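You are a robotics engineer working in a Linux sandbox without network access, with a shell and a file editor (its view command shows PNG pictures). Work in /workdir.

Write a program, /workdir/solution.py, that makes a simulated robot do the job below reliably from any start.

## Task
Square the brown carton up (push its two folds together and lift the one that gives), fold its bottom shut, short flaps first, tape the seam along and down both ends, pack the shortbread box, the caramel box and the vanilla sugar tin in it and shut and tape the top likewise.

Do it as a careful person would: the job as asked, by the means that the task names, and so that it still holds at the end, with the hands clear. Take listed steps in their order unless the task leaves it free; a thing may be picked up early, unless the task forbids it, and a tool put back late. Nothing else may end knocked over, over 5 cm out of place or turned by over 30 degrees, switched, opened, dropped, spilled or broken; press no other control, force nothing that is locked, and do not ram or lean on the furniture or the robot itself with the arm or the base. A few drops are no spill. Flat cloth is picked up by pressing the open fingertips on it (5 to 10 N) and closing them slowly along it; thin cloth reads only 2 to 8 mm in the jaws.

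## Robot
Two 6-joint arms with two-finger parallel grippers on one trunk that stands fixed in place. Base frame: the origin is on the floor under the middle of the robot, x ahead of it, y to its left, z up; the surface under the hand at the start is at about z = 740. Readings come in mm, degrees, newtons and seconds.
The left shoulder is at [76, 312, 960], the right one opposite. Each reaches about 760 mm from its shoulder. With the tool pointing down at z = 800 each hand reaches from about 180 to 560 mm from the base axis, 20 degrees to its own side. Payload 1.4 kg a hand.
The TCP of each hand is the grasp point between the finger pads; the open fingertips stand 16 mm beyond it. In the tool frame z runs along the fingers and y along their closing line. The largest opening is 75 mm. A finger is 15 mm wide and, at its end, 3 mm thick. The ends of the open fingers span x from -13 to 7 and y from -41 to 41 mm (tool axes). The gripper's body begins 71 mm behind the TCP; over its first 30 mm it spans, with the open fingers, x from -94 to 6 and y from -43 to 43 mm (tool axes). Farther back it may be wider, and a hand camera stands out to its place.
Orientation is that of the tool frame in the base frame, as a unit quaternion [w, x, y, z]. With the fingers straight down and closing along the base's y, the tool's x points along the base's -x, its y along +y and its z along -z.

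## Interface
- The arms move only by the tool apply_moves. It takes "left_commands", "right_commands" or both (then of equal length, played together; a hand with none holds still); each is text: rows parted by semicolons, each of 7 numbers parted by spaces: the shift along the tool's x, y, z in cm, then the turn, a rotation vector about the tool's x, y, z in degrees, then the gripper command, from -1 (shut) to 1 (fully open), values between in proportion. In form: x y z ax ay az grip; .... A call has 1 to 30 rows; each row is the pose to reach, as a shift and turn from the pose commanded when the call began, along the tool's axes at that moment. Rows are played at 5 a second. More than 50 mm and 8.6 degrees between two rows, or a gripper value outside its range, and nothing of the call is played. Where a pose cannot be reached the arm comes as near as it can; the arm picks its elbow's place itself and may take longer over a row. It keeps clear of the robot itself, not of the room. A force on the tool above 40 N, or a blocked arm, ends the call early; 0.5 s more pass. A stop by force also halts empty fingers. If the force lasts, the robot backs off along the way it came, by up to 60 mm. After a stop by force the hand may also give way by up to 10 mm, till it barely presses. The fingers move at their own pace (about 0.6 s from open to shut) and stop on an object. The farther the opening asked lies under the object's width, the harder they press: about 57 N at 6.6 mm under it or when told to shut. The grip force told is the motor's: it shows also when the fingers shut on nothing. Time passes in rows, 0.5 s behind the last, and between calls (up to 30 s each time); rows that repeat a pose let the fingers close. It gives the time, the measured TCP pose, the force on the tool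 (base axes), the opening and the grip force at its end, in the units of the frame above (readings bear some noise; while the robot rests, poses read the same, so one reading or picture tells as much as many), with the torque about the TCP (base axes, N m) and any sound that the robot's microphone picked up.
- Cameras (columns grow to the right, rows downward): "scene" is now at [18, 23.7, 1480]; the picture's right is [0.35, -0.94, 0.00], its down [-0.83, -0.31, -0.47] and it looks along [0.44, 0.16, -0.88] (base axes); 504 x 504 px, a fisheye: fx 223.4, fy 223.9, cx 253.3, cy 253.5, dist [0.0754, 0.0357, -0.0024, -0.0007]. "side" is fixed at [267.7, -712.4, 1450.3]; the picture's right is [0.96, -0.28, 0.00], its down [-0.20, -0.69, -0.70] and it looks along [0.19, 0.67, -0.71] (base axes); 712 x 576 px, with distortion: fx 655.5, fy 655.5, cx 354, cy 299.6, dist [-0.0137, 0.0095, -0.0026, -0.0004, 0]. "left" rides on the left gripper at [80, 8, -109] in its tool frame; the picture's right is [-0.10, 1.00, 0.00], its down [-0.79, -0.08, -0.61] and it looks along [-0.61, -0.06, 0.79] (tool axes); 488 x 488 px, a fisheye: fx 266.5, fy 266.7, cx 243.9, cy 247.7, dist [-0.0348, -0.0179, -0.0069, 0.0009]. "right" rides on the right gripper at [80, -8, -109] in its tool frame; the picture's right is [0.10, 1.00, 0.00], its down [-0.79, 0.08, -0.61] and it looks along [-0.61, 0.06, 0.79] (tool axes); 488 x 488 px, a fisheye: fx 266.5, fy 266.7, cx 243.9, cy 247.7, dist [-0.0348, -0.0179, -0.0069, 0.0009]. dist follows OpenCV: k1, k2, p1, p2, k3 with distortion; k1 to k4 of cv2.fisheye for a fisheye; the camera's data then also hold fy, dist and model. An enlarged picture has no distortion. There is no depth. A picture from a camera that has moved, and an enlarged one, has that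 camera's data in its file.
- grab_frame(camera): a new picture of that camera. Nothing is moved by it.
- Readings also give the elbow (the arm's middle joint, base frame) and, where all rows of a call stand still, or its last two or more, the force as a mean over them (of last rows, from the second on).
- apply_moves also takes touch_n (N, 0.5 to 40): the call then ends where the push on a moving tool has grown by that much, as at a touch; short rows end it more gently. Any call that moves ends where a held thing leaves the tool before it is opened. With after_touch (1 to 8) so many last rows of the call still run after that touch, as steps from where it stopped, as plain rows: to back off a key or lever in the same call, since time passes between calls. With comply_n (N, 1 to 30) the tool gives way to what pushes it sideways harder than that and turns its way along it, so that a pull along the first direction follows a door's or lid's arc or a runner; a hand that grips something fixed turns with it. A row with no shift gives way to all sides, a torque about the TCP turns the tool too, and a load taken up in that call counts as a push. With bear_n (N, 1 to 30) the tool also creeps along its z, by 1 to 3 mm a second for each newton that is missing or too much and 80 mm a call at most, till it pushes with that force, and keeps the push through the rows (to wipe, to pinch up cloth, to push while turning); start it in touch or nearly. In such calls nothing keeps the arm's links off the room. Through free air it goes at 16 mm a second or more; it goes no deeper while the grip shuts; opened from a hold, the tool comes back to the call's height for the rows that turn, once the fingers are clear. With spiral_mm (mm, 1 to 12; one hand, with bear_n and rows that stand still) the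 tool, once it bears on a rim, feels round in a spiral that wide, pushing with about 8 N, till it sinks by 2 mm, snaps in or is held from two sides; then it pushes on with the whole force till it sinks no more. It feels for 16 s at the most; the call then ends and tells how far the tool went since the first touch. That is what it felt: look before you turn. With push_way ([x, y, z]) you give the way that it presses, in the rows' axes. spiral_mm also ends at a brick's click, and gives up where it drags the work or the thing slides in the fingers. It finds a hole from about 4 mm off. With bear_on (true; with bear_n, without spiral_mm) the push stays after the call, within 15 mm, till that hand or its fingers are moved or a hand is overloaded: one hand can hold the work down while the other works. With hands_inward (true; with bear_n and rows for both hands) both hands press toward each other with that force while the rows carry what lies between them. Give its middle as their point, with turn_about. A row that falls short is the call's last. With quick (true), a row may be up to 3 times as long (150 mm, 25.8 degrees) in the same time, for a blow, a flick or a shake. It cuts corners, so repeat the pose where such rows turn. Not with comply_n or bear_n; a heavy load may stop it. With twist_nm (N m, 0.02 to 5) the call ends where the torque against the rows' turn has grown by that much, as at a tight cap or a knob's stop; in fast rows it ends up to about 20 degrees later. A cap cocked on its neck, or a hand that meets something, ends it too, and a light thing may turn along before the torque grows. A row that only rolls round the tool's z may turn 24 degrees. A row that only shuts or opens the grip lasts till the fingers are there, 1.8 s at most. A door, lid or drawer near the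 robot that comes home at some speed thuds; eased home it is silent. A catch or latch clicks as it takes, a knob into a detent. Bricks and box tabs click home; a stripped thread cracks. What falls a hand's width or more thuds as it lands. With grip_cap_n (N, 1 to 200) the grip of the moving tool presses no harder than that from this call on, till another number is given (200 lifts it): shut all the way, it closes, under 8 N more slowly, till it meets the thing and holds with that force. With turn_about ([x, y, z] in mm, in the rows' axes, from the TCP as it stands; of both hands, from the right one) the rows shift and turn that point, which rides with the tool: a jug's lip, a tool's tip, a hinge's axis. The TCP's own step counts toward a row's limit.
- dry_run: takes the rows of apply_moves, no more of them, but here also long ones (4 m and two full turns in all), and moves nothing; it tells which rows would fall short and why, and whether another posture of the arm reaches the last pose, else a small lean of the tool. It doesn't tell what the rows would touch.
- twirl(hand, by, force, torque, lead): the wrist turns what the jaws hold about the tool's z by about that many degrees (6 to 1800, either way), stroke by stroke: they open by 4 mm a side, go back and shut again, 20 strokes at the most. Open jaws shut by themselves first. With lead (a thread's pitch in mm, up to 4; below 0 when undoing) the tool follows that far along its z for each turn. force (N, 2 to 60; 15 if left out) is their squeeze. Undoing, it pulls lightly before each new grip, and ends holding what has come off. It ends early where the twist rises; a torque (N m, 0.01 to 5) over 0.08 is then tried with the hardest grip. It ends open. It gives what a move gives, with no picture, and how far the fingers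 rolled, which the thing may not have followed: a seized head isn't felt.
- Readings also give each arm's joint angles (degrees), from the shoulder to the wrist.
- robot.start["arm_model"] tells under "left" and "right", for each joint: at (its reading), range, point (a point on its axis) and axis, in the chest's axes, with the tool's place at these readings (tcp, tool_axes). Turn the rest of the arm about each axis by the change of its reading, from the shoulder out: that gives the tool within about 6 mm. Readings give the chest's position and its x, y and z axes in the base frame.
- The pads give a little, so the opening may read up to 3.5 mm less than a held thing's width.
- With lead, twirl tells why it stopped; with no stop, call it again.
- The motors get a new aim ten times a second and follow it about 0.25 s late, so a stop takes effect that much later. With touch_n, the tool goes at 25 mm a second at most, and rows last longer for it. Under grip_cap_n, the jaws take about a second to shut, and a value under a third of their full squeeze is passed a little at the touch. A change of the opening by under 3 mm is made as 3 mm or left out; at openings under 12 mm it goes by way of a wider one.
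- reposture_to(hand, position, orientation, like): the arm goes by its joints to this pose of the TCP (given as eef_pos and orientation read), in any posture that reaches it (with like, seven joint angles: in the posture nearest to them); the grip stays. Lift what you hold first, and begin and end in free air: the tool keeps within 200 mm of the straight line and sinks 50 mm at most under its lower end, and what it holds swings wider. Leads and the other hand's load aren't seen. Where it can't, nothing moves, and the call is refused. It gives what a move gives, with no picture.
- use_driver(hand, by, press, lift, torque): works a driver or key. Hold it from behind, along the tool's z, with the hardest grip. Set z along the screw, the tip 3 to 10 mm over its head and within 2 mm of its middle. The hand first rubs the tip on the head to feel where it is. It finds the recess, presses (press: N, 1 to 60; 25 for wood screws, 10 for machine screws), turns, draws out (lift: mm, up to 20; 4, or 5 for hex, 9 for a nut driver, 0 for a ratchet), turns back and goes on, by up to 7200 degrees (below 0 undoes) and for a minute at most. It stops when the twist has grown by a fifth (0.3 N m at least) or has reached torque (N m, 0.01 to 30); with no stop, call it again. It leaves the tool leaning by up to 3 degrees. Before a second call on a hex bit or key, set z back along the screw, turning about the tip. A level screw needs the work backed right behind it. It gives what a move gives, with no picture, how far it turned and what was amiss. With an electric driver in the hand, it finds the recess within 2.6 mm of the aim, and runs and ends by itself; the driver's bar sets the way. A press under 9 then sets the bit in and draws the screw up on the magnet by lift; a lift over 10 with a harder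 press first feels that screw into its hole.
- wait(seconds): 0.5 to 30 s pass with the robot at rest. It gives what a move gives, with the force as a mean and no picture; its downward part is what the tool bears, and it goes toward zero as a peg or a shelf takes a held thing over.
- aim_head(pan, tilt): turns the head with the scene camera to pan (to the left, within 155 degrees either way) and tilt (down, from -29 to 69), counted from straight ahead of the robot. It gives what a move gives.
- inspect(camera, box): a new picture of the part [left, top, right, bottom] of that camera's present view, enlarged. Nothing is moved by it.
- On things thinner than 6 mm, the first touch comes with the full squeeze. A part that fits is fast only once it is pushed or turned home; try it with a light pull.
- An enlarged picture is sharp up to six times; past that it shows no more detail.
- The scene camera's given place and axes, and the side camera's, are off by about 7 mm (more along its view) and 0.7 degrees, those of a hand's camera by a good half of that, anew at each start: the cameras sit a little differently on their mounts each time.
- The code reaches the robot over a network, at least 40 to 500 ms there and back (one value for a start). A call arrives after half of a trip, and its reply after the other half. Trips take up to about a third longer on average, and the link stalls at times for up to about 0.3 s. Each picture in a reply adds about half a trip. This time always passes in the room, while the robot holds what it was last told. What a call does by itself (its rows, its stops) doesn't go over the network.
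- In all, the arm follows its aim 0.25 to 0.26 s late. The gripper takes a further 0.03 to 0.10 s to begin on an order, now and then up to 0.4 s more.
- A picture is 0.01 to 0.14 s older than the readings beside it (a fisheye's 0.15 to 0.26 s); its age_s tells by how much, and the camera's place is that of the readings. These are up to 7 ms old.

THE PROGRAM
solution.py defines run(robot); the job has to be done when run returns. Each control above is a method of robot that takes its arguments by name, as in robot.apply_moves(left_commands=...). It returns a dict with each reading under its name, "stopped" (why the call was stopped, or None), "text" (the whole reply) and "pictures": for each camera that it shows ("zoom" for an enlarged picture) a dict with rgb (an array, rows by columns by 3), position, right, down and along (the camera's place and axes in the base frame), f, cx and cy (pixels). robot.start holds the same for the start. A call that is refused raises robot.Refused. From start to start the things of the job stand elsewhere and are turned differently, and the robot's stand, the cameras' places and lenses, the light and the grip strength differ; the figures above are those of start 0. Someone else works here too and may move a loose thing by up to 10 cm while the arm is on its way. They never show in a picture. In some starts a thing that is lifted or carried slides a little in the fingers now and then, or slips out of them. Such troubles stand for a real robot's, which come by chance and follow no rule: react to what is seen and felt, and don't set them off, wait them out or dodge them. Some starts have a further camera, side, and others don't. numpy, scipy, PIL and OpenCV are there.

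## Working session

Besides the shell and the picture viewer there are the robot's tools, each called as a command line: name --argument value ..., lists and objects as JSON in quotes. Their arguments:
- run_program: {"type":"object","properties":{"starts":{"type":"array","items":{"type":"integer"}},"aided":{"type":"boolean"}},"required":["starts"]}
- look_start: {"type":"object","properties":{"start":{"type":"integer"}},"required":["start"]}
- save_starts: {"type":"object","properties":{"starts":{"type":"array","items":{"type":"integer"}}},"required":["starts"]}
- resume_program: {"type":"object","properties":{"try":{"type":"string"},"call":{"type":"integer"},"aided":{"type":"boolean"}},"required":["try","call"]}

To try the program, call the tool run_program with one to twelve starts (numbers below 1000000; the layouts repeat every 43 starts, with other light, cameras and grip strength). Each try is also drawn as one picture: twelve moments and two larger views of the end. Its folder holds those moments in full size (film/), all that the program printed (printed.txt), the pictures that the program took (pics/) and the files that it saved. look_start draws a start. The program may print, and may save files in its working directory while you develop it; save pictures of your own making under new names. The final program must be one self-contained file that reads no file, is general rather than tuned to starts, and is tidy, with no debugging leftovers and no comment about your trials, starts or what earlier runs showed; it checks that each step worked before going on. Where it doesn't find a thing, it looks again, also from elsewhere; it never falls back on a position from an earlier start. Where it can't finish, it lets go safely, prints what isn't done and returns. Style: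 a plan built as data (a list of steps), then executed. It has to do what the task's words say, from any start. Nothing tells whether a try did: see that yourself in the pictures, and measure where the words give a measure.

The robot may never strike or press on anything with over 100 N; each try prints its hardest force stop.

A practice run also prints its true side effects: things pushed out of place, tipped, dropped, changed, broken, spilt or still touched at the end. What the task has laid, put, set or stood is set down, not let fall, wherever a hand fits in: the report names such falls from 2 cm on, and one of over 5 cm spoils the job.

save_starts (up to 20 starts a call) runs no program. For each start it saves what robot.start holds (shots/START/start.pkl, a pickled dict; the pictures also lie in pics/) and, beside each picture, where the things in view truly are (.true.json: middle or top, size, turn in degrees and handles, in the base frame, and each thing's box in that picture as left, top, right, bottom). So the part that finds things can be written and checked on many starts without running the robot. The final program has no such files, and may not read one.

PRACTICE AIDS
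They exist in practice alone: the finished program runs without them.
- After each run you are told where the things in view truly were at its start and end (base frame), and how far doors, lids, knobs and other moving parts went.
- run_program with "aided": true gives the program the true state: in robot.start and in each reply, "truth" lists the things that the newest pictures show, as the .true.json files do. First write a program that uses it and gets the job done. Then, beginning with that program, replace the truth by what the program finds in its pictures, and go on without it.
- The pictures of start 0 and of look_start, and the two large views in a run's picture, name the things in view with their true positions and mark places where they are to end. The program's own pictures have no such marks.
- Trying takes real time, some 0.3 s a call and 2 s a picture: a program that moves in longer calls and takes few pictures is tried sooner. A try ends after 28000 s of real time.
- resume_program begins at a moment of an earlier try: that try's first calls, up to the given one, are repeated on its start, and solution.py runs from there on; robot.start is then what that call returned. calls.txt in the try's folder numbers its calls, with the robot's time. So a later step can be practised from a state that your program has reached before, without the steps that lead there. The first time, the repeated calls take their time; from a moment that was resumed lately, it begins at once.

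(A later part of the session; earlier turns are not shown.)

```bash
cd /workdir/dev; cat job.py
```

```text
# ---------------------------------------------------------------- the steps

class Job:
    """The steps of the job. Each can be begun anew after it went wrong, and checks its outcome."""

    def __init__(self, robot):
        self.rig = Rig(robot)
        self.bench = Bench(self.rig)
        self.planner = Planner(self.bench)
        self.held, self.gun_home = dict.fromkeys(HANDS), None
        self.attempt = self.stalls = 0

    def calibrate(self):
        self.bench.calibrate()

    def survey(self):
        self.bench.survey()

    def approach(self, plan):
        """Takes hands to where their strokes on the carton begin, and anew if it has been moved meanwhile."""
        def go_there():
            for hand, keys in strokes.items():
                self.rig.travel(hand, poses_of(keys)[0])

        for attempt in range(4):
            planned, strokes = self.bench.carton, plan(self.bench.carton)
            go_there()
            if np.all(np.array(planned.gap(self.bench.find_carton())) < (5, 3)):
                go_there()
                return strokes
        raise Trouble("the carton does not stay in its place")

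    def hover(self, hand, pose, grip, look):
        """Takes a hand over a thing and looks from there, until the thing lies where the hand expects it."""
        for attempt in range(4):
            self.rig.travel(hand, reaching(pose * grip)[0])
            expected, pose = pose, look()
            if np.all(np.array(expected.gap(pose)) < (12, 8)):
                self.rig.travel(hand, reaching(pose * grip)[0])
                return pose
        raise Trouble("the thing does not stay in its place")

    def hold(self, hand, name=None, grip=None, balls=np.zeros((0, 4)), load=None):
        """Notes what a hand holds, if anything."""
        self.held[hand], self.rig.carried[hand], self.rig.load[hand] = name and (name, grip), balls, load

    # Squaring the carton up

    def make_room(self):
        """Slides the flat carton to where a finger fits beside each of its folds."""
        rig, bench, planner = self.rig, self.bench, self.planner
        for attempt in range(3):
            flat = bench.carton
            goal = planner.flat_place(flat)
            if goal is flat:
                return
            how = planner.best(product((0, 30), (20, 10, 0)), lambda *how: planner.both(drag_strokes(flat, goal, *how)))[1]
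            rig.move(self.approach(lambda flat: drag_strokes(flat, goal, *how)), step=6)
            bench.expect(bench.form._replace(pose=goal))
            bench.aside(*HANDS)
            bench.find_carton(30)

    def plant(self, hand, how):
        """Sets a fingertip on the table beside a fold; it is there when it stands lower than on the carton."""
        def touch(gap):
            rig.go(hand, rig.sent[hand].moved(max(0, TABLE + 25 - rig.tip(hand)[2]) * Z),
                   beside_fold(flat, hand, gap, 22, *how), step=12)
            rig.go(hand, Key(beside_fold(flat, hand, gap, -4, *how), -4 * Z), step=6, hold=1)
            return rig.tip(hand)[2]

        rig, flat = self.rig, self.bench.carton
        top = touch(-25)
        for gap in (8, 13, 4, 19, 0):
            level = touch(gap)
            print('   plant',hand,gap,'%.1f %.1f'%(top,level))
            if level < top - 3.5:
                return rig.correct(hand, (TABLE - level) * Z)
        raise Trouble("no room for a finger beside the carton's %s fold" % hand)

    def squeeze(self):
        """Pushes the flat carton's folds together and lifts the one that gives."""
        def plan(flat):
            hows.append(self.planner.squeezing(flat)[1])
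            return squeeze_strokes(flat, *hows[-1])

        def span():
            left, right = (flat.pose.local(rig.tip(hand)) for hand in HANDS)
            print('   sq',fm(left),fm(right),fm(rig.force('left')@flat.pose.R),fm(rig.force('right')@flat.pose.R),'%.0f'%np.linalg.norm(left-right),end=''); state('',('lw',))
            if left[1] - right[1] < 335 or left[2] > 8:
                raise Trouble("a finger has slipped off its fold")
            return np.linalg.norm(left - right)

        rig, bench, hows = self.rig, self.bench, []
        if bench.form.skew > 15:
            return
        rig.set_jaws(0, *HANDS)
        self.make_room()
        strokes = self.approach(plan)
        for hand in HANDS:
            self.plant(hand, hows[-1])
        flat, spans = bench.form, []
        bench.expect(*(flat._replace(skew=skew) for skew in (42, 2, 18, 24, 30, 36, 48, 54, 60)))
        for stage, step in ((1, 3), (2, 8)):
            rig.move({hand: [keys[stage]] for hand, keys in strokes.items()}, step=step)
            spans.append(span())
        for push in (21, 25):
            for force, angle in ((14, 4), (push, 6), (18, 16), (8, 30)):
                keys = squeeze_keys(flat.pose, *hows[-1], force, angle)
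                rig.move({hand: [aim_of(hand, key, SIDEWAYS_LEAD)] for hand, key in keys.items()}, step=8, hold=2)
                spans.append(span())
            if spans[-1] < spans[1] - 6:
                break
        else:
            rig.move({hand: keys[2:0:-1] for hand, keys in strokes.items()}, step=8)
            raise Trouble("the carton's folds do not give")
        rig.move({hand: keys[4:] for hand, keys in strokes.items()}, step=9)
        bench.aside(*HANDS)
        bench.find_carton()
        if bench.form.skew < 15:
            raise Trouble("the carton has stayed flat")

    def square(self):
        """Tips the leaning walls over until they stay upright."""
        def plan(tube):
            hows.append(self.planner.overturning(tube, bench.form.skew)[1])
            return overturn_strokes(tube, bench.form.skew, *hows[-1])[0]

        rig, bench, hows = self.rig, self.bench, []
        for attempt in range(2):
            if bench.form.skew >= 82:
                return
            rig.set_jaws(0, *HANDS)
            strokes, leaning = self.approach(plan), bench.form
            _, away, over = overturn_strokes(leaning.pose, leaning.skew, *hows[-1])
            slid = leaning.pose.along(0, -hows[-1][0], 0)
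            bench.expect(*(Form(slid, leaning.size, skew) for skew in (90, 30, 38, 46, 54, 62, *range(70, 112, 4))))
            rig.move(strokes, step=9)
            rig.go("left", away, away.pose.moved(130 * Z + 60 * Y))
            rig.go("right", *over[:2], step=7)
            rig.call("wait", seconds=15)
            rig.go("right", *over[2:], step=9)
            bench.aside(*HANDS)
            bench.find_carton(30)
        if not 74 <= bench.form.skew <= 106:
            raise Trouble("the carton is not square")

    # Turning and moving the carton

    def carry(self, strokes, *outcomes):
        """Pinches a flap, takes the carton along by it and lets go."""
        rig, ((hand, keys),) = self.rig, strokes.items()
        rig.go(hand, *keys[1:3], step=10)
        rig.set_jaws(0, hand)
        rig.go(hand, keys[3], step=7, hold=3)
        if not 0.5 < rig.opening(hand) < 7:
            raise Trouble("the flap is not between the fingers")
        self.bench.expect(*outcomes)
        rig.go(hand, *keys[4:-1], step=12)
        rig.grip(hand, 30)
        rig.go(hand, keys[-1], step=12)

    def stand_up(self, height):
        """Raises the lying carton by its upper flap and stands it, with that end up, where it is needed."""
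        def plan(lying):
            ease, (place, hand, grip, bend, sag) = planner.raising(lying, height, goal)
            if ease < -5:
                raise Trouble("the carton's flap is out of reach")
            places.append(place)
            rig.set_jaws(PINCH_OPENING, hand)
            return {hand: pinch_stroke(raising(lying, place, height, bend, sag), 3, grip)}

        rig, bench, planner, places = self.rig, self.bench, self.planner, []
        if not bench.form.flaps:
            goal = planner.sealing_place(TALL) if height == TALL else planner.packing_place(list(GOODS))
            strokes, lying = self.approach(plan), bench.form
            standing = Form(places[-1], height, lying.skew, (0, 0, 0, -8))
            self.carry(strokes, standing, lying)
            bench.expect(*(standing._replace(skew=skew) for skew in (range(74, 103, 4) if height == TALL else [90])), lying)
            bench.aside(*strokes)
            bench.find_carton(35, 15)
        if not bench.form.flaps:
            raise Trouble("the carton has not stood up")
        for side in range(4):
            bench.measure_flap(side, range(-30, 16, 2))
        print('   flaps',bench.form.flaps,bench.form.skew)

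    def tow(self, strokes, goal):
        """Presses on the carton and slides it; the soft arms are led on by as much as they lag."""
        rig, bench = self.rig, self.bench
        rig.move({hand: keys[1:3] for hand, keys in strokes.items()}, step=7)
        wanted = {hand: goal.at(bench.carton.local(rig.tip(hand))) for hand in strokes}
        bench.expect(*(bench.form._replace(pose=bench.carton.blend(goal, share)) for share in (1, 0.5, 0)))
        rig.move({hand: keys[3:] for hand, keys in strokes.items()}, step=7)
        for attempt in range(3):
            lags = {hand: (wanted[hand] - rig.tip(hand)) * (1, 1, 0) for hand in strokes}
            print('   tow lag',[fm(l) for l in lags.values()]); show(rig,'tow',list(strokes),True)
            if max(map(np.linalg.norm, lags.values())) < 5:
                break
            rig.move({hand: [rig.sent[hand].moved(np.clip(lag, -12, 12))] for hand, lag in lags.items()}, step=5)
        ends = {hand: Pose(rig.pose(hand).p, keys[3].pose.R) for hand, keys in strokes.items()}
        rig.move({hand: [Key(end, -4 * Z), end.moved(35 * Z), end.moved(75 * Z)] for hand, end in ends.items()}, step=9)

    def slide(self, goal):
        """Slides the standing carton to a goal: by a long flap while one is upright, else by pressing on it."""
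        def plan(carton):
            aimed = goal.moved((goal.p - carton.p) * SLIDE_LAG / max(SLIDE_LAG, carton.gap(goal)[0]))
            ease, opening, strokes = (planner.pulling(carton, aimed, upright) if upright
                                      else planner.towing(carton, aimed, is_shut(bench.form), self.stalls))
            if ease < BARELY:
                raise Trouble("the carton is out of reach")
            rig.set_jaws(opening, *strokes)
            goals.append(aimed)
            return strokes

        def remaining():
            return np.dot(bench.carton.gap(goal), (1, 2))

        rig, bench, planner, goals = self.rig, self.bench, self.planner, []
        upright = [side for side in (1, 3) if bench.form.flaps[side] < 20]
        strokes, before = self.approach(plan), remaining()
        self.stalls += 1
        if upright:
            self.carry(strokes, bench.form._replace(pose=goal), bench.form)
        else:
            self.tow(strokes, goals[-1])
        bench.aside(*strokes)
        bench.find_carton(30, 15)
        if remaining() < 0.7 * before:
            self.stalls = 0

    def shift(self, ease, better):
        """Brings the standing carton to a better place, unless a step is easy enough where it is."""
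        bench = self.bench
        for wanted in (7, ENOUGH, 0):
            present = ease(bench.carton)
            if present >= wanted:
                return
            goal = better()
            if np.all(np.array(goal.gap(bench.carton)) < ((14, 4) if present >= ENOUGH else (8, 2))):
                break
            self.slide(goal)
        if ease(bench.carton) < BARELY:
            raise Trouble("the carton is out of reach")

    def lay_down(self):
        """Clamps the carton's ends between the hands and rolls it over: its open end then faces the robot, or is up."""
        def plan(carton):
            path = rolling(ground(carton), place, follow)
            ease, hows = planner.clamping(path)
            if ease < 0:
                raise Trouble("the carton's ends are out of reach")
            return {hand: clamp_stroke(hand, path, *hows[hand]) for hand in HANDS}

        def ease_at(carton):
            return min(planner.clamping(rolling(ground(carton), ground(carton), 65)[:2])[0], max(0, 127 - carton.yaw))

        rig, bench, planner = self.rig, self.bench, self.planner
        if not is_shut(bench.form):
            return
        self.shift(ease_at, lambda: planner.rolling_place(bench.carton))
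        place, follow = planner.rolling(ground(bench.carton), planner.packing_place(list(GOODS)))[1]
        rig.set_jaws(0, *HANDS)
        strokes = self.approach(plan)
        upright = Form(flat_pose(*place.p[:2], TABLE + SHORT, place.yaw + 90), SHORT, 90, (0,) * 4)
        unrolled = bench.form._replace(pose=bench.carton.blend(upright.pose.moved((TALL - SHORT) * Z), 0.5))
        bench.expect(Form(place, TALL + CARD, 90), upright, unrolled)
        for first, last in ((0, 5), (5, 6), (6, 7), (7, 10), (10, 12)):
            rig.move({hand: keys[first:last] for hand, keys in strokes.items()}, step=8)
            show(rig,'clamp',HANDS,True)
        bench.aside(*HANDS)
        bench.find_carton(50, 18)
        if is_shut(bench.form):
            raise Trouble("the carton has not rolled over")

    # Folding

    def fold(self, side):
        """Folds a flap in, and again if it springs back too far."""
        def plan(carton):
            hand, *how = planner.folding(carton, side)[1]
            rig.set_jaws(0, hand)
            return {hand: fold_stroke(carton, side, min(bench.form.flaps[side], 50), *how)}

        def ease(carton):
            return planner.sealing(carton, range(side, 4, 2)) if side % 2 else planner.folding(carton, side, 7)[0]

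        rig, bench, planner = self.rig, self.bench, self.planner
        usual, most, seconds = ((62, 100, 0.5), (53, 68, 25))[side % 2]
        for attempt in range(2):
            if bench.form.flaps[side] >= 50:
                return
            self.shift(ease, lambda: planner.sealing_place(bench.form.size))
            (hand, keys), = self.approach(plan).items()
            folded = with_flaps(bench.form, usual, side)
            bench.expect(folded, bench.form, with_flaps(folded, usual / 2, side))
            rig.go(hand, keys[1], step=7)
            rig.go(hand, keys[2], step=8)
            rig.go(hand, *keys[3:], step=6)
            rig.call("wait", seconds=seconds)
            show(rig,'folded',[hand],True)
            rig.go(hand, *poses_of(keys[7:3:-1]), keys[4].pose.moved(45 * Z), step=12)
            bench.expect(*(folded._replace(skew=skew) for skew in {folded.skew, (folded.skew + 90) / 2, 90}))
            bench.aside(hand)
            bench.find_carton()
            bench.measure_flap(side, range(-12, most, 2))
            print('   rest',bench.form.flaps,bench.form.skew); state()
        if bench.form.flaps[side] < 45:
            raise Trouble("the flap does not stay down")

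    def crimp(self, side):
        """Pinches a folded short flap far in, so that it stays level: one that stands proud jams the long flaps."""
        def plan(carton):
            hand, *how = planner.crimping(carton, side)[1]
            rig.set_jaws(75, hand)
            return {hand: crimp_stroke(carton, side, *how)}

        rig, bench, planner = self.rig, self.bench, self.planner
        self.shift(lambda carton: planner.crimping(carton, side)[0] + 3, lambda: planner.sealing_place(bench.form.size))
        (hand, keys), = self.approach(plan).items()
        bench.expect(with_flaps(bench.form, 87, side), bench.form)
        rig.go(hand, *keys[1:3], step=7)
        show(rig,'level',[hand],True)
        rig.set_jaws(56, hand)
        rig.go(hand, keys[3], step=6)
        show(rig,'deep',[hand],True)
        for share in (1.0, 0.58, 0.58):
            depth = -bench.carton.local(rig.tip(hand))[2]
            rig.grip(hand, np.clip(share * depth + 1, 13, 45), grip_cap_n=18)
            print('   d %.0f gf %.0f'%(depth,rig.now[hand+'_gripper_force']),end=''); show(rig,'',[hand],True)
        opening = rig.opening(hand)
        rig.call("wait", seconds=10)
        rig.grip(hand, 56, grip_cap_n=200)
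        rig.go(hand, *poses_of(keys[2::-1]), step=12)
        bench.aside(hand)
        bench.find_carton()
        bench.measure_flap(side, range(40, 112, 3))
        print('   rest',bench.form.flaps,bench.form.skew); state()
        if depth < 0.8 * opening or bench.form.flaps[side] < 72:
            raise Trouble("the flap does not stay level")

    # The tape gun

    def hold_gun(self, grip):
        self.hold("right", "gun", grip, gun_balls(grip)[0], (GUN_WEIGHT, grip.local(GUN_CENTRE)))

    def take_gun(self, grip):
        """Takes the gun by its handle and lifts it."""
        rig, bench = self.rig, self.bench
        rig.set_jaws(55, "right")
        gun = self.hover("right", bench.gun, grip, lambda: bench.find_gun(hand="right"))
        self.gun_home = self.gun_home or gun
        rig.go("right", *reaching(gun * grip), step=12, hold=1)
        if not 15 < rig.grip("right", 0, 5, grip_cap_n=200) < 30:
            raise Trouble("the tape gun's handle is not between the fingers")
        del bench.boxes["gun"]
        self.hold_gun(grip)
        rig.go("right", *lifting(gun * grip), step=10)

    def measure_grip(self):
        """Sees how the gun sits in the hand by now."""
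        if self.rig.opening("right") < 10:
            raise Trouble("the tape gun has slipped out")
        score, grip = true_grip(Edges(self.rig.glance("right")), self.rig.pose("right"), self.held["right"][1])
        print('    grip %.2f moved %s'%(score,fm(grip.gap(self.held["right"][1]))))
        if score > 0.5:
            self.hold_gun(grip)
        return self.held["right"][1]

    def lay_gun(self, place):
        rig = self.rig
        rig.travel("right", lifting(place * self.held["right"][1])[1])
        pose = place * self.measure_grip()
        rig.go("right", lifting(pose)[0], pose.moved(6 * Z), step=6)
        self.hold("right")
        self.bench.note_gun(place)
        rig.go("right", pose, step=3, hold=1)
        rig.grip("right", 55)
        rig.go("right", reaching(pose)[0], step=12)

    def move_gun(self, place):
        self.take_gun(*self.planner.gun_moving(self.bench.gun, place)[1])
        self.lay_gun(place)
        self.bench.aside("right", wide=True)

    def return_gun(self):
        for slack in ((20, 12), (30, 18), (38, 24)):
            if self.gun_home is None or np.all(np.array(self.bench.find_gun().gap(self.gun_home)) < slack):
                return
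            self.move_gun(self.gun_home)
        raise Trouble("the tape gun is not back in its place")

    # Taping

    def roll(self, places, step=5):
        """Takes the gun's roller through some places. Tells whether tape was heard to come off the roll up to the end."""
        self.rig.heard.clear()
        self.rig.go("right", *tape_stroke(self.bench.carton, self.held["right"][1], places), step=step)
        print('   roll',places[-1],''.join(w[0] for w in self.rig.heard),roller(self))
        return [sound for sound in self.rig.heard if sound in ("rip", "snap")][-1:] == ["rip"]

    def start_tape(self, lean):
        """Holds the long flaps down, and runs tape up the right end and on to them."""
        def plan(carton):
            ease, how = self.planner.taping(carton, 10, [lean])
            if ease < BARELY - 3:
                raise Trouble("the carton is out of the gun's reach")
            hows.append(how)
            return {"right": tape_stroke(carton, self.held["right"][1], up_the_end(0)), "left": hold_stroke(carton, *how[1])}

        rig, bench, hows = self.rig, self.bench, []
        rig.set_jaws(70, "left")
        holding, unsealed = self.approach(plan)["left"], bench.form
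        for key, opening in zip(holding[1:], (70, 64, 44, 24)):
            rig.set_jaws(opening, "left")
            rig.go("left", key, step=6)
        show(rig,'hold',['left']); state(); print('   at',fm(bench.carton.local(rig.tip("left"))))
        _, across, height = bench.carton.local(rig.tip("left"))
        if abs(across) > 9 or not -8 < height < 10:
            raise Trouble("the left hand does not hold the long flaps down")
        self.measure_grip()
        if not any(self.roll(up_the_end(push)) for push in (5, 7, 9)):
            raise Trouble("the tape does not stick to the right end")
        self.roll(ON_TO_THE_TOP)
        bench.expect(with_flaps(unsealed, 90, 0, 1, 2, 3), unsealed)
        rig.go("left", holding[-1].pose, holding[-2].pose.moved(8 * Z), holding[0].pose.moved(75 * bench.carton.R[:, 0]), step=10)
        rig.set_jaws(PIN_OPENING, "left")
        bench.aside("left", wide=True)
        return pin_stroke(bench.carton, *hows[-1][2])

    def end_tape(self, pinning):
        """Runs the tape on along the seam, pins the carton, runs the tape down the left end and cuts it."""
        rig = self.rig
        self.measure_grip()
        self.roll(ALONG_THE_SEAM)
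        rig.travel("left", pinning[0].pose)
        rig.go("left", *pinning[1:], step=7)
        self.measure_grip()
        self.roll(OVER_THE_EDGE)
        for push in (7, 9):
            if self.roll(down_the_end(push)):
                break
        for slant in (57, 68):
            self.roll(cutting(slant))
            if "snap" in rig.heard:
                break
        self.roll(OFF_THE_END, 12)
        rig.go("left", *pinning[1::-1], step=10)
        self.bench.aside("left", wide=True)

    def is_taped(self):
        """Whether the carton is seen shut, with the strip run out down its left end."""
        return is_shut(self.bench.form) and self.bench.shows_tape(SEAM) and self.bench.shows_tape(LEFT_END)

    def tape(self):
        bench, planner = self.bench, self.planner
        if self.attempt and self.is_taped():
            return
        for long_side in (1, 3):
            self.fold(long_side)
        self.shift(lambda carton: planner.taping(carton, 10)[0], lambda: planner.sealing_place(bench.form.size))
        lean = planner.taping(bench.carton, 10)[1][0]
        for enough in (10, ENOUGH):
            if planner.handling([bench.find_gun()], gun_grip(lean)) >= enough:
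                break
            self.move_gun(*planner.parking(bench.gun, gun_grip(lean))[1])
        self.take_gun(gun_grip(lean))
        self.end_tape(self.start_tape(lean))
        self.lay_gun(bench.gun)
        bench.aside("right", wide=True)
        bench.find_carton(30, 15)
        if not self.is_taped():
            raise Trouble("the tape does not run along the seam and down both ends")

    # Packing

    def pick(self, hand, name, how):
        """Takes one of the goods and lifts it."""
        rig, bench = self.rig, self.bench
        pose, half = bench.boxes[name]
        grip, seated = (goods_grip(2 * half, PACKING[name][0], *how[:n]) for n in (4, 2))
        rig.set_jaws(75, hand)
        pose = self.hover(hand, pose, grip, lambda: bench.refind_goods(name, hand))
        rig.go(hand, *reaching(pose * grip), step=10, hold=1)
        rig.grip(hand, 0, 7, grip_cap_n=GOODS_SQUEEZE)
        self.hold(hand, name, seated, goods_balls(2 * half, seated), (GOODS_WEIGHT, seated.local((0, 0, 0))))
        bench.boxes[name] = Pose(), half
        rig.go(hand, rig.sent[hand].moved(35 * Z), step=8)
        show(rig,'picked',[hand])
        if not -6 < rig.opening(hand) - 2 * half[1] < 5:
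            raise Trouble("the %s is not between the fingers" % name)

    def release(self, hand, keys):
        """Sets down what a hand holds by the last keys of a stroke, and opens the fingers just enough."""
        rig = self.rig
        rig.go(hand, *keys[:-1], step=7)
        rig.load[hand] = None
        rig.go(hand, keys[-1], step=3, hold=1)
        show(rig,'down',[hand])
        self.hold(hand)
        rig.grip(hand, rig.opening(hand) + 12, grip_cap_n=200)

    def set_down(self, hand, place, grip):
        name, pose = self.held[hand][0], place * grip
        self.rig.travel(hand, pose.moved(45 * Z))
        self.release(hand, [pose.moved(8 * Z), pose, Key(pose, -3 * Z)])
        self.bench.boxes[name] = place, self.bench.boxes[name][1]
        self.rig.set_jaws(75, hand)
        self.rig.go(hand, reaching(pose)[0], step=12)

    def relay(self, name):
        """The left hand brings one of the goods within the right one's reach."""
        bench, planner = self.bench, self.planner
        place, half = bench.boxes[name]
        ease, how = planner.picking("left", name, place)
        further, spot = planner.relaying(name, how[1])
        print('   picking %.0f'%ease,how)
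        if min(ease, further) < 0:
            raise Trouble("the %s is out of reach" % name)
        self.pick("left", name, how)
        self.set_down("left", spot[0], goods_grip(2 * half, PACKING[name][0], spot[1], how[1]))
        bench.aside("left", wide=True)

    def pack(self, name):
        def plan(carton):
            ease, keys = planner.packing(carton, name)
            if ease < BARELY:
                raise Trouble("the carton is out of reach")
            return {"right": keys}

        rig, bench, planner = self.rig, self.bench, self.planner
        if name in bench.fallen:
            self.approach(plan)
            if bench.in_carton(name):
                return bench.aside("right")
            bench.aside("right", wide=True)
        bench.find_goods(name)
        self.shift(lambda carton: planner.filling(carton, [name]) + 3, lambda: planner.packing_place([name]))
        for attempt in range(2):
            if planner.picking("right", name, bench.boxes[name][0])[0] < ENOUGH + self.attempt:
                self.relay(name)
        self.pick("right", name, planner.picking("right", name, bench.boxes[name][0])[1])
        keys = self.approach(plan)["right"]
        rig.go("right", *keys[1:3], step=10)
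        self.release("right", keys[3:])
        rig.go("right", *keys[-3::-1], step=10)
        if not bench.in_carton(name):
            bench.fallen.add(name)
            raise Trouble("the %s is not seen in the carton" % name)
        bench.aside("right")
        bench.find_carton()

    # After a step went wrong

    def back_off(self, hand):
        """Takes the force off a hand, lets go of a flap, and draws the hand back and up out of the carton's way."""
        rig, bench = self.rig, self.bench
        if self.held[hand] and rig.grip(hand, 0, 7) < 10:
            name = self.held[hand][0]
            bench.fallen.add(name)
            if name in GOODS:
                bench.boxes[name] = flat_pose(*rig.tip(hand)[:2], TABLE, 0), bench.boxes[name][1]
            self.hold(hand)
        rig.play({hand: [rig.sent[hand].blend(rig.pose(hand), k / 8) for k in range(1, 9)]})
        if not self.held[hand]:
            rig.grip(hand, rig.opening(hand) + 12, grip_cap_n=200)
        for shift in (-30 * rig.sent[hand].R[:, 2], *[40 * Z] * 5):
            if clearance(rig.arm(hand), bench.boxes.values())[0] > 20 or margin(hand, rig.sent[hand].moved(shift)) < 0:
                break
            rig.go(hand, rig.sent[hand].moved(shift), step=10)

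    def put_away(self, hand):
        """Lays down whatever a hand still holds."""
        name, grip = self.held[hand]
        if name == "gun":
            return self.lay_gun(self.bench.gun)
        ease, (place,) = self.planner.best(zip(self.planner.free_spots(name)), lambda place: self.planner.ease(
            hand, reaching(place * grip), 75, ignore=[name]), 5)
        self.set_down(hand, place, grip)

    def recover(self):
        """Frees the hands, takes them away, and looks at the carton and the gun anew."""
        for hand in HANDS:
            self.back_off(hand)
        for hand in HANDS:
            if self.held[hand]:
                self.put_away(hand)
            self.bench.aside(hand, wide=True)
        if "low" not in self.bench.boxes:
            self.bench.find_carton(60, 25)
            if "gun" not in self.bench.boxes:
                self.bench.find_gun(self.rig.look())

    def finish(self):
        self.bench.aside(*HANDS, wide=True)


# ---------------------------------------------------------------- the plan

def closing(end):
    return [("fold the %s's left short flap" % end, Job.fold, 0),
            ("fold the %s's right short flap" % end, Job.fold, 2),
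            ("pinch the %s's left short flap level" % end, Job.crimp, 0),
            ("pinch the %s's right short flap level" % end, Job.crimp, 2),
            ("fold the %s's near long flap" % end, Job.fold, 1),
            ("fold the %s's far long flap" % end, Job.fold, 3),
            ("tape the %s along and down both ends" % end, Job.tape)]


PLAN = [("calibrate the arms and cameras", Job.calibrate),
        ("find the things", Job.survey),
        ("push the carton's folds together", Job.squeeze),
        ("square the carton up", Job.square),
        ("stand it bottom up", Job.stand_up, TALL),
        *closing("bottom"),
        ("roll it on to its side", Job.lay_down),
        ("stand it on its bottom", Job.stand_up, SHORT),
        *[("pack the %s" % name, Job.pack, name) for name in GOODS],
        *closing("top"),
        ("put the tape gun back", Job.return_gun),
        ("take the hands clear", Job.finish)]
ATTEMPTS = 7
```

```bash
cd /workdir/dev; cat plan.py
```

```text
# ---------------------------------------------------------------- choosing how and where

AMPLE, ENOUGH, BARELY = 15.0, 3.0, -2.0
ARMS_APART = 35.0


def poses_of(keys):
    return [key if isinstance(key, Pose) else key.pose for key in keys]


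def lead_for(hand, key):
    """How far the command has to lead the tool for the whole force of a key."""
    return key.pose.gap(aim_of(hand, key, 10 * LEAD))[0]


def arm_in(hand, poses, opening, padding=0.0):
    """The balls that cover an arm in some poses, with a padding around its links."""
    balls = hand_balls(opening)
    centres, radii = arm_balls(hand, [joints_for(hand, pose) for pose in poses], balls)
    return centres, radii + padding * (np.arange(len(radii)) >= len(balls))


class Planner:
    """Picks, among the ways to do a thing, one that the arms reach with room to spare."""

    def __init__(self, bench):
        self.bench = bench

    def ease(self, hand, keys, opening=0.0, carried=(), beside=None, panels=(), ignore=("carton",)):
        """The least of the joints' margins (degrees) and of the room around the arm, weighted alike.

        The arm is to keep clear of the other hand's key beside it, and all but the fingers' ends of the panels.
        """
        least = AMPLE
        for pose in poses_of(keys):
            least = min(least, margin(hand, pose))
            if least < 0:
                return -50.0
        least = min(least, *(margin(hand, aim_of(hand, key)) + 4 for key in keys))
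        postures = [joints_for(hand, pose) for pose in poses_of(keys)]
        arm = arm_balls(hand, postures, np.vstack([hand_balls(opening)[6:], *carried]))
        boxes = [box for name, box in self.bench.boxes.items() if name not in ignore]
        room = [clearance(arm, boxes).min()]
        if beside is not None:
            aims = arm_in(hand, [aim_of(hand, key) for key in keys], opening)
            room += [clearance(arm, (), arm_in(other(hand), [beside.pose], PIN_OPENING, ARMS_APART + 10)).min(),
                     clearance(aims, (), arm_in(other(hand), [aim_of(other(hand), beside)], 25, ARMS_APART)).min()]
        room += [2 * (panel_distance(arm[0], *panel) - arm[1]).min() for panel in panels]
        return min(least, min(room) / 1.5 + 3)

    def both(self, strokes):
        return min(self.ease(hand, keys) for hand, keys in strokes.items())

    @staticmethod
    def best(options, judge, wanted=AMPLE):
        """The ease of the first option that is as easy as wanted, or else of the easiest, and that option."""
        best = -99.0, None
        for option in options:
            best = max(best, (judge(*option), option), key=lambda pair: pair[0])
            if best[0] >= wanted:
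                break
        return best

    def footing(self, frame, half, ignore=("carton",), overhang=10):
        """How far a rectangle on the table stays from the table's edge and from the things on it."""
        rim = frame.at(outline(-vec(*half, 0), 2 * half[0] * X, 2 * half[1] * Y, 15)[:, :3]) * (1, 1, 0) + (TABLE + 5) * Z
        return min(rim[:, 0].min() - self.bench.edge + overhang,
                   *(box_distance(rim, *box).min() for name, box in self.bench.boxes.items() if name not in ignore))

    def folding(self, carton, side, wanted=10):
        """The hand with which to fold a flap, and its roll, tilt and slope; a long flap takes a stiff posture."""
        def judge(hand, *how):
            keys = fold_stroke(carton, side, -3, *how)[::3]
            ease = self.ease(hand, keys, panels=panels)
            return min(ease, AMPLE + (0.9 * LEAD - lead_for(hand, keys[1])) / 2) if ease > 0 and side % 2 else ease

        options = product(HANDS, range(-165, 181, 15), range(-45, 46, 15), (22, 17))
        options = sorted(options, key=lambda how: abs(how[1]) / 3 + abs(how[2]) + abs(how[3] - 22))
        panels = placed([flap_panel(k, 0 if k % 2 else 85) for k in range(4) if k % 2 != side % 2], carton)
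        return self.best(options, judge, wanted)

    def crimping(self, carton, side, wanted=10):
        """The hand with which to pinch a short flap toward its wall, and which way it faces, its tilt and its place."""
        def judge(hand, *how):
            return self.ease(hand, crimp_stroke(carton, side, *how), 40, panels=panels)

        panels = placed([flap_panel(k, -3) for k in (1, 3)], carton)
        options = [(hand, facing, tilt, along) for tilt in (10, 20, 0, 30) for hand in HANDS[::-1] for facing in (1, -1)
                   for along in (15, 30, 0)]
        return self.best(options, judge, wanted)

    def taping(self, carton, wanted=AMPLE, leans=(15, 25, 5, 35)):
        """The ease of the whole run with the gun, the lean of the grip on it, and how the left hand holds and pins."""
        def running(grip, places, beside=None):
            return self.ease("right", tape_stroke(carton, grip, places), 22, gun_balls(grip), beside, ignore=both)

        def helping(grip, places, stroke, drawback=0.0):
            ease = self.ease("left", stroke[:1] + stroke[-1:], PIN_OPENING, ignore=both) - drawback
            return ease if ease < 0 else min(ease, running(grip, places, stroke[-1]))

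        def judge(lean):
            grip, first, last = gun_grip(lean), up_the_end(5)[::2] + ON_TO_THE_TOP[::2], down_the_end(7) + cutting(57)[1:]
            least = running(grip, first + ALONG_THE_SEAM + last + OFF_THE_END)
            if least < BARELY - 3:
                return least
            held, hold = self.best(product((60, 70, 50), (0, -20, 20)),
                                   lambda *how: helping(grip, first[::4], hold_stroke(carton, *how)), min(wanted, least))
            pinned, pin = self.best(PINS, lambda *how: helping(grip, last, pin_stroke(carton, *how), how[0] / 22), min(wanted, least))
            hows[lean] = lean, hold, pin
            return min(least, held, pinned)

        both, hows = ("carton", "gun"), {}
        ease, (lean,) = self.best(zip(leans), judge, wanted)
        return ease, hows.get(lean)

    def handling(self, poses, grip):
        """How easily the gun is taken by a grip and lifted, or laid down, at some poses."""
        keys = [Key(key, force, key.at(grip.local(GUN_CENTRE))) for pose in poses
                for key, force in zip([pose * grip, *lifting(pose * grip)], (None, GUN_WEIGHT * Z, GUN_WEIGHT * Z))]
        return self.ease("right", keys, 55, ignore=["gun"])

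    def gun_moving(self, gun, goal):
        """The grip by which the gun is best moved from one pose to another."""
        grips = [(gun_grip(lean, working),) for lean in (15, 0, 30, -15, 45) for working in (False, True)]
        return self.best(grips, lambda grip: self.handling((gun, goal), grip), 10)

    def parking(self, gun, grip):
        """A pose for the gun, near the one it has, in which the hand reaches a grip."""
        def judge(place):
            room = min(self.footing(place.along(x, y, 0), half, ("gun", "gun board"), 150)
                       for x, y, half in ((-70, -18, (80, 25)), (75, 0, (85, 65))))
            ease = min(self.handling([place], grip), room / 2)
            return min(ease, self.gun_moving(gun, place)[0]) if ease > 0 else ease

        board, half = self.bench.boxes["gun board"]
        places = [gun.turned(Z, yaw, gun.at(GUN_HUB)).moved(vec(x, y, 0))
                  for yaw in range(-60, 121, 10) for x in range(-150, 31, 30) for y in (0, -20, 20, 40)]
        places = [place for place in places if np.all(np.abs(board.local(place.at(GUN_CENTRE))[:2]) < half[:2] - 25)] or places
        return self.best(zip(sorted(places, key=lambda place: np.dot(gun.gap(place), (0.2, 1)))), judge, 9)

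    def sealing(self, carton, sides=range(4), wanted=10):
        """The ease of folding some flaps and of taping, at one place."""
        least = self.taping(carton, wanted)[0]
        for side in sides:
            least = min(least, self.folding(carton, side, wanted)[0]) if least > ENOUGH else least
        return least

    def sealing_place(self, height):
        """A free place where all flaps can be folded and taped."""
        usual = flat_pose(450, -150, TABLE + height, 130)
        places = [usual.moved(vec(x, y, 0)).turned(Z, yaw) for x in range(-105, 40, 15) for y in range(-120, 41, 20)
                  for yaw in (-15, -12, -8, -4, 0, 2)]
        places = [(place, self.footing(place, vec(*HALF) + 2))
                  for place in sorted(places, key=lambda place: np.dot(usual.gap(place), (1, 3)))]
        ease, (place, _) = self.best([(place, room) for place, room in places if room > 10][:80],
                                     lambda place, room: min(self.sealing(place), room / 2), 10)
        if ease < 0:
            raise Trouble("there is no place to seal the carton at")
        return place

    def elbow_room(self, flat, along):
        """The room around the flat carton, and for a finger beside each of its folds."""
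        left, right = (self.footing(flat.along(along, y, 0), (25, 2)) for y in (112, -265))
        return min(left - 8, right - 6, self.footing(flat.along(0, -75, 0), (126, 186), overhang=35) + 3)

    def squeezing(self, flat):
        """How easily the flat carton is squeezed where it lies, and where and with what tilt the fingers do it."""
        def judge(*how):
            hardest = [arm_in(hand, [aim_of(hand, key, SIDEWAYS_LEAD)], 0) for hand, key in squeeze_keys(flat, *how, 25, 6).items()]
            room = min((box_distance(centres, *STAND) - radii).min() for centres, radii in hardest)
            return min(self.elbow_room(flat, how[0]), self.both(squeeze_strokes(flat, *how)), room / 2 + 5)

        return self.best(((along, tilt) for tilt in (8, 0, 14) for along in (0, -25, 25)), judge, 10)

    def flat_place(self, flat):
        """Where to slide the flat carton, so that it can be squeezed and later be raised by its near end."""
        def room(place):
            return min((place.at(0, -60, 0)[0] - 365) / 5, self.elbow_room(place, 0), 9)

        def judge(place):
            return min(room(place), self.squeezing(place)[0])

        places = [flat.moved(vec(x, y, 0)).turned(Z, yaw, flat.at(x, y - 75, 0))
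                  for x in range(-60, 101, 20) for y in range(-48, 49, 6) for yaw in (0, -8, 8)]
        places.sort(key=lambda place: np.dot(flat.gap(place), (1, 4)) - 30 * room(place))
        ease, (place,) = self.best(zip(places[:40]), judge, room(places[0]) - 1)
        return flat if judge(flat) > min(ease - 3, ENOUGH) else place

    def overturning(self, tube, skew):
        """How far to slide the leaning carton while tipping it over, and where and with what tilt the fingers do it."""
        def judge(shift, *how):
            strokes, away, over = overturn_strokes(tube, skew, shift, *how)
            room = self.footing(tube.along(0, 22 - shift, 0), (126, HALF[0] + 22))
            return min(room + 10, self.both(strokes), self.ease("left", [away]), self.ease("right", over))

        shifts = sorted((100, 65, 35, 0), key=lambda shift: abs(tube.p[1] - shift + 160))
        return self.best(product(shifts, (0, -25, 25), (15, 25, 5, 35)), judge, 8)

    @staticmethod
    def flap_grips(side, bend):
        """The grips on a flap with which the hand stays clear of the carton, before and after it shuts."""
        def room(grip, flap, opening):
            balls = hand_balls(opening)
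            centres = flap_grip(Pose(), side, *grip, bend, flap).at(balls[:, :3])
            return min((panel_distance(centres, *panel) - balls[:, 3])[14 * (k == 4 + side and not opening):].min()
                       for k, panel in enumerate(carton_panels([-flap * (k == side) for k in range(4)], TALL)))

        grips = [(facing, roll, -share * roll) for roll in sorted(range(-70, 71, 10), key=abs)
                 for facing in (1, -1) for share in (0.4, 1.0)]
        return [grip for grip in grips if min(room(grip, 0, PINCH_OPENING), room(grip, bend, 0)) > 2]

    def raising(self, lying, height, goal):
        """The place, a goal or one near it, at which to stand the carton up, and the hand and its grip on the upper flap."""
        def keys(place, grip, bend, sag=0):
            return pinch_stroke(raising(lying, place, height, bend, sag), 3, grip)

        def room(place):
            rims = np.vstack([outline(*panel, 25) for panel in carton_panels((0,) * 4, height)])[:, :3]
            swept = np.vstack([row[0].at(rims) for row in raising(lying, place, height, 0, 0)[2:]])
            return min(box_distance(swept, *box).min() for box in (STAND, self.bench.boxes["leaflet"]))

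        def judge(place, hand, grip, bend, sag):
            return min(self.ease(hand, keys(place, grip, bend, sag)[4:], 30), starts[hand, grip, bend]) - sag / 12

        starts = {(hand, grip, bend): self.ease(hand, keys(goal, grip, bend)[:4], PINCH_OPENING) - bend / 15 - abs(grip[2]) / 40
                  for bend in (15, 28, 40, 50) for grip in self.flap_grips(3, bend) for hand in HANDS}
        hows = sorted(starts, key=starts.get, reverse=True)
        hows = hows[:max(12, sum(ease > 4 for ease in starts.values()))]
        places = [flat_pose(x, y, TABLE + height, heading) for x in range(290, 460, 25) for y in range(-280, 30, 35)
                  for heading in (80, 95, 110)]
        places = [place for place in sorted(places, key=lambda place: np.dot(goal.gap(place), (1, 2)))
                  if self.footing(place, vec(*HALF) + 2) > 14 and room(place) > 2]
        return self.best([(goal, *how, sag) for sag in (0, 12) for how in hows] * int(room(goal) > 2)
                         + [(place, *how, sag) for sag in (0, 12) for place in places[:30] for how in hows[:12]], judge, 4)

    def clamping(self, path, wanted=10):
        """The ease of clamping the carton along a path, and how each hand is turned so that the carton swings past it."""
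        def judge(hand, *how):
            keys = clamp_stroke(hand, path, *how)
            x, y, z = (path[0][0].local(keys[3].pose.at(balls[:, :3])) - CLAMP_SPOT).T
            room = np.min(np.maximum(SIGN[hand] * y - HALF[0] - 2, np.hypot(x, z) - swing) - balls[:, 3]) + 6
            return min(room, self.ease(hand, keys[-1:2:-2] + keys[:2])) if room > 0 else -50.0

        swing = math.hypot(HALF[1] - CLAMP_SPOT[0], TALL / 2 + CLAMP_SPOT[2])
        balls, turned, least, hows = hand_balls(0)[6:], path[-1][1], AMPLE, {}
        options = list(product((0, 30, 60, -30, 90, -60, 120, -90), (45, 35, 60), range(0, 106, 15)))
        options.sort(key=lambda how: abs(how[2] - turned / 2 - 20) / 2 + abs(how[0]) / 3 + abs(how[1] - 45))
        for hand in HANDS[::-1]:
            ease, hows[hand] = self.best(options, lambda *how: judge(hand, *how), wanted)
            least = min(least, ease)
            if least < 0:
                break
        return least, hows

    def pulling(self, carton, goal, sides):
        """How the carton is best slid by one of its upright flaps: the ease, the hand's opening and its stroke."""
        strokes = ((hand, pull_stroke(carton, goal, side, grip))
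                   for side in sides for hand in HANDS[::-1] for grip in self.flap_grips(side, 0))
        ease, only = self.best(strokes, lambda hand, keys: self.ease(hand, keys, PINCH_OPENING), 7)
        return ease, PINCH_OPENING, dict([only])

    def towing(self, carton, goal, shut, stalls):
        """How the carton is best slid by its top: the ease, the hands' opening and their strokes.

        Fingertips near opposite corners also turn it; else one hand presses on its middle, across the seam if that is open.
        Each time that the carton has not followed, the other way is taken and the push is harder.
        """
        def best_stroke(hands, spot, push, headings, tilts, opening):
            strokes = ((hand, tow_stroke(carton, goal, spot, push + 1.5 * min(stalls, 4), *how))
                       for how in product(headings, tilts) for hand in hands)
            return self.best(strokes, lambda hand, keys: self.ease(hand, keys, opening), 7)

        for x, y in ((88, -40), (88, 40), (60, 45), (60, -45)) if shut and stalls % 2 == 0 else ():
            (left, one), (right, another) = (
                best_stroke([hand], (x * s, y * s), 7, (-30 - 40 * s, -30, -30 - 80 * s), (25, 10, 40, -10), 0)
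                for hand, s in SIGN.items())
            if min(left, right) > ENOUGH:
                return min(left, right), 0, dict([one, another])
        ease, only = best_stroke(HANDS[::-1], (0, 0), 10, (0, -25, 25) if shut else (90, -90), (25, 10, 40, -10, 55), PINCH_OPENING)
        return ease, PINCH_OPENING, dict([only])

    def rolling_place(self, carton):
        """A free place near the carton, from which the hands can roll it over."""
        places = [flat_pose(x, y, carton.p[2], yaw) for x in range(360, 460, 20) for y in range(-220, -100, 20) for yaw in (112, 100)]
        places.sort(key=lambda place: np.dot(carton.gap(place), (1, 3)))
        return self.best(zip(places), lambda place: self.footing(place, vec(*HALF) + 2))[1][0]

    def rolling(self, start, goal):
        """The path along which to roll the carton over to a free place, from which it can be stood up at a goal."""
        def judge(place, follow):
            ease = self.clamping(rolling(start, place, follow), 7)[0]
            return min(ease, self.raising(place, SHORT, goal)[0] + 3) if ease > ENOUGH else ease - 20

        usual = flat_pose(420, -170, TABLE, 12)
        places = [usual.moved(vec(x, y, 0)).turned(Z, yaw) for x in range(-75, 60, 25) for y in range(-90, 150, 30)
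                  for yaw in (-24, -12, 0, 12)]
        places = [place for place in sorted(places, key=lambda place: np.dot(usual.gap(place), (1, 3)))
                  if self.footing(place, (TALL / 2, HALF[0] + 2)) > 8]
        return self.best(product(places[:25], (65, 90)), judge, 7)

    def taking(self, hand, name, place, *how):
        """How easily a hand takes one of the goods from a place, or leaves it there."""
        pose = place * goods_grip(2 * self.bench.boxes[name][1], PACKING[name][0], *how)
        return self.ease(hand, [pose, reaching(pose)[0], pose.moved(30 * Z)], 75, ignore=[name])

    def picking(self, hand, name, place):
        """How a hand best takes one of the goods from a place; the right one has to hold it squarely."""
        hows = [(1,), (-1,)] if hand == "right" else sorted(
            product((1, -1), range(-60, 61, 15), range(-21, 22, 7), (0, -10, 10, -18, 18)),
            key=lambda how: np.dot(np.abs(how[1:]), (1, 2.5, 2.5)))
        return self.best(hows, lambda *how: self.taking(hand, name, place, *how), 12)

    def free_spots(self, name):
        """Places on the bare table between the arms for one of the goods, with room for the fingers."""
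        half = self.bench.boxes[name][1]
        places = [flat_pose(x, y, TABLE + half[2], yaw) for x in range(250, 480, 15) for y in range(-120, 141, 15)
                  for yaw in range(0, 180, 20)]
        places.sort(key=lambda place: math.hypot(place.p[0] - 340, place.p[1]))
        return (place for place in places if self.footing(place, half[:2] + (0, 10), [name], 5) > 10)

    def relaying(self, name, pitch):
        """A place at which the left hand can leave one of the goods for the right one, and which way it faces there."""
        def judge(place, facing):
            ease = self.taking("left", name, place, facing, pitch)
            return min(ease, max(self.picking("right", name, place)[0], ENOUGH)) if ease > 0 else ease

        return self.best(((place, facing) for place in islice(self.free_spots(name), 100) for facing in (1, -1)), judge, 7)

    def packing(self, carton, name):
        """The ease of lowering one of the goods into the carton, and the stroke that does it."""
        size, lane = 2 * self.bench.boxes[name][1], PACKING[name][1]
        strokes = [lane_stroke(carton, size, lane, facing, lean) if lane else top_stroke(carton, size, 40, lean)
                   for lean in (0, 6, 12) for facing in (1, -1)]
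        ease, (stroke,) = self.best(zip(strokes), lambda keys: self.ease("right", keys, size[1], ignore=("carton", name)), 7)
        return ease, stroke

    def filling(self, carton, names):
        """How easily some goods are brought into the carton, were it to stand at a place."""
        boxes, kept = self.bench.boxes, self.bench.boxes["carton"]
        boxes["carton"] = carton.along(0, 0, FLAP - TALL / 2), vec(HALF[0] + 2, HALF[1] + 6, TALL / 2)
        least = min(self.packing(carton, name)[0] for name in names)
        if least > 0:
            least = min(least, self.relaying(names[0], 0)[0])
        boxes["carton"] = kept
        return least

    def packing_place(self, names):
        """A free place for filling the carton, as near as can be to where it will be sealed."""
        sealing = self.sealing_place(SHORT)
        places = [sealing.moved(vec(x, y, 0)).turned(Z, yaw) for x in range(-75, 30, 25) for y in range(-150, 31, 30)
                  for yaw in (0, -15, -30)]
        places = [place for place in sorted(places, key=lambda place: np.dot(sealing.gap(place), (1, 2)))
                  if self.footing(place, vec(*HALF) + 2) > 10]
        return self.best(zip(places), lambda place: self.filling(place, names), 7)[1][0]
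```

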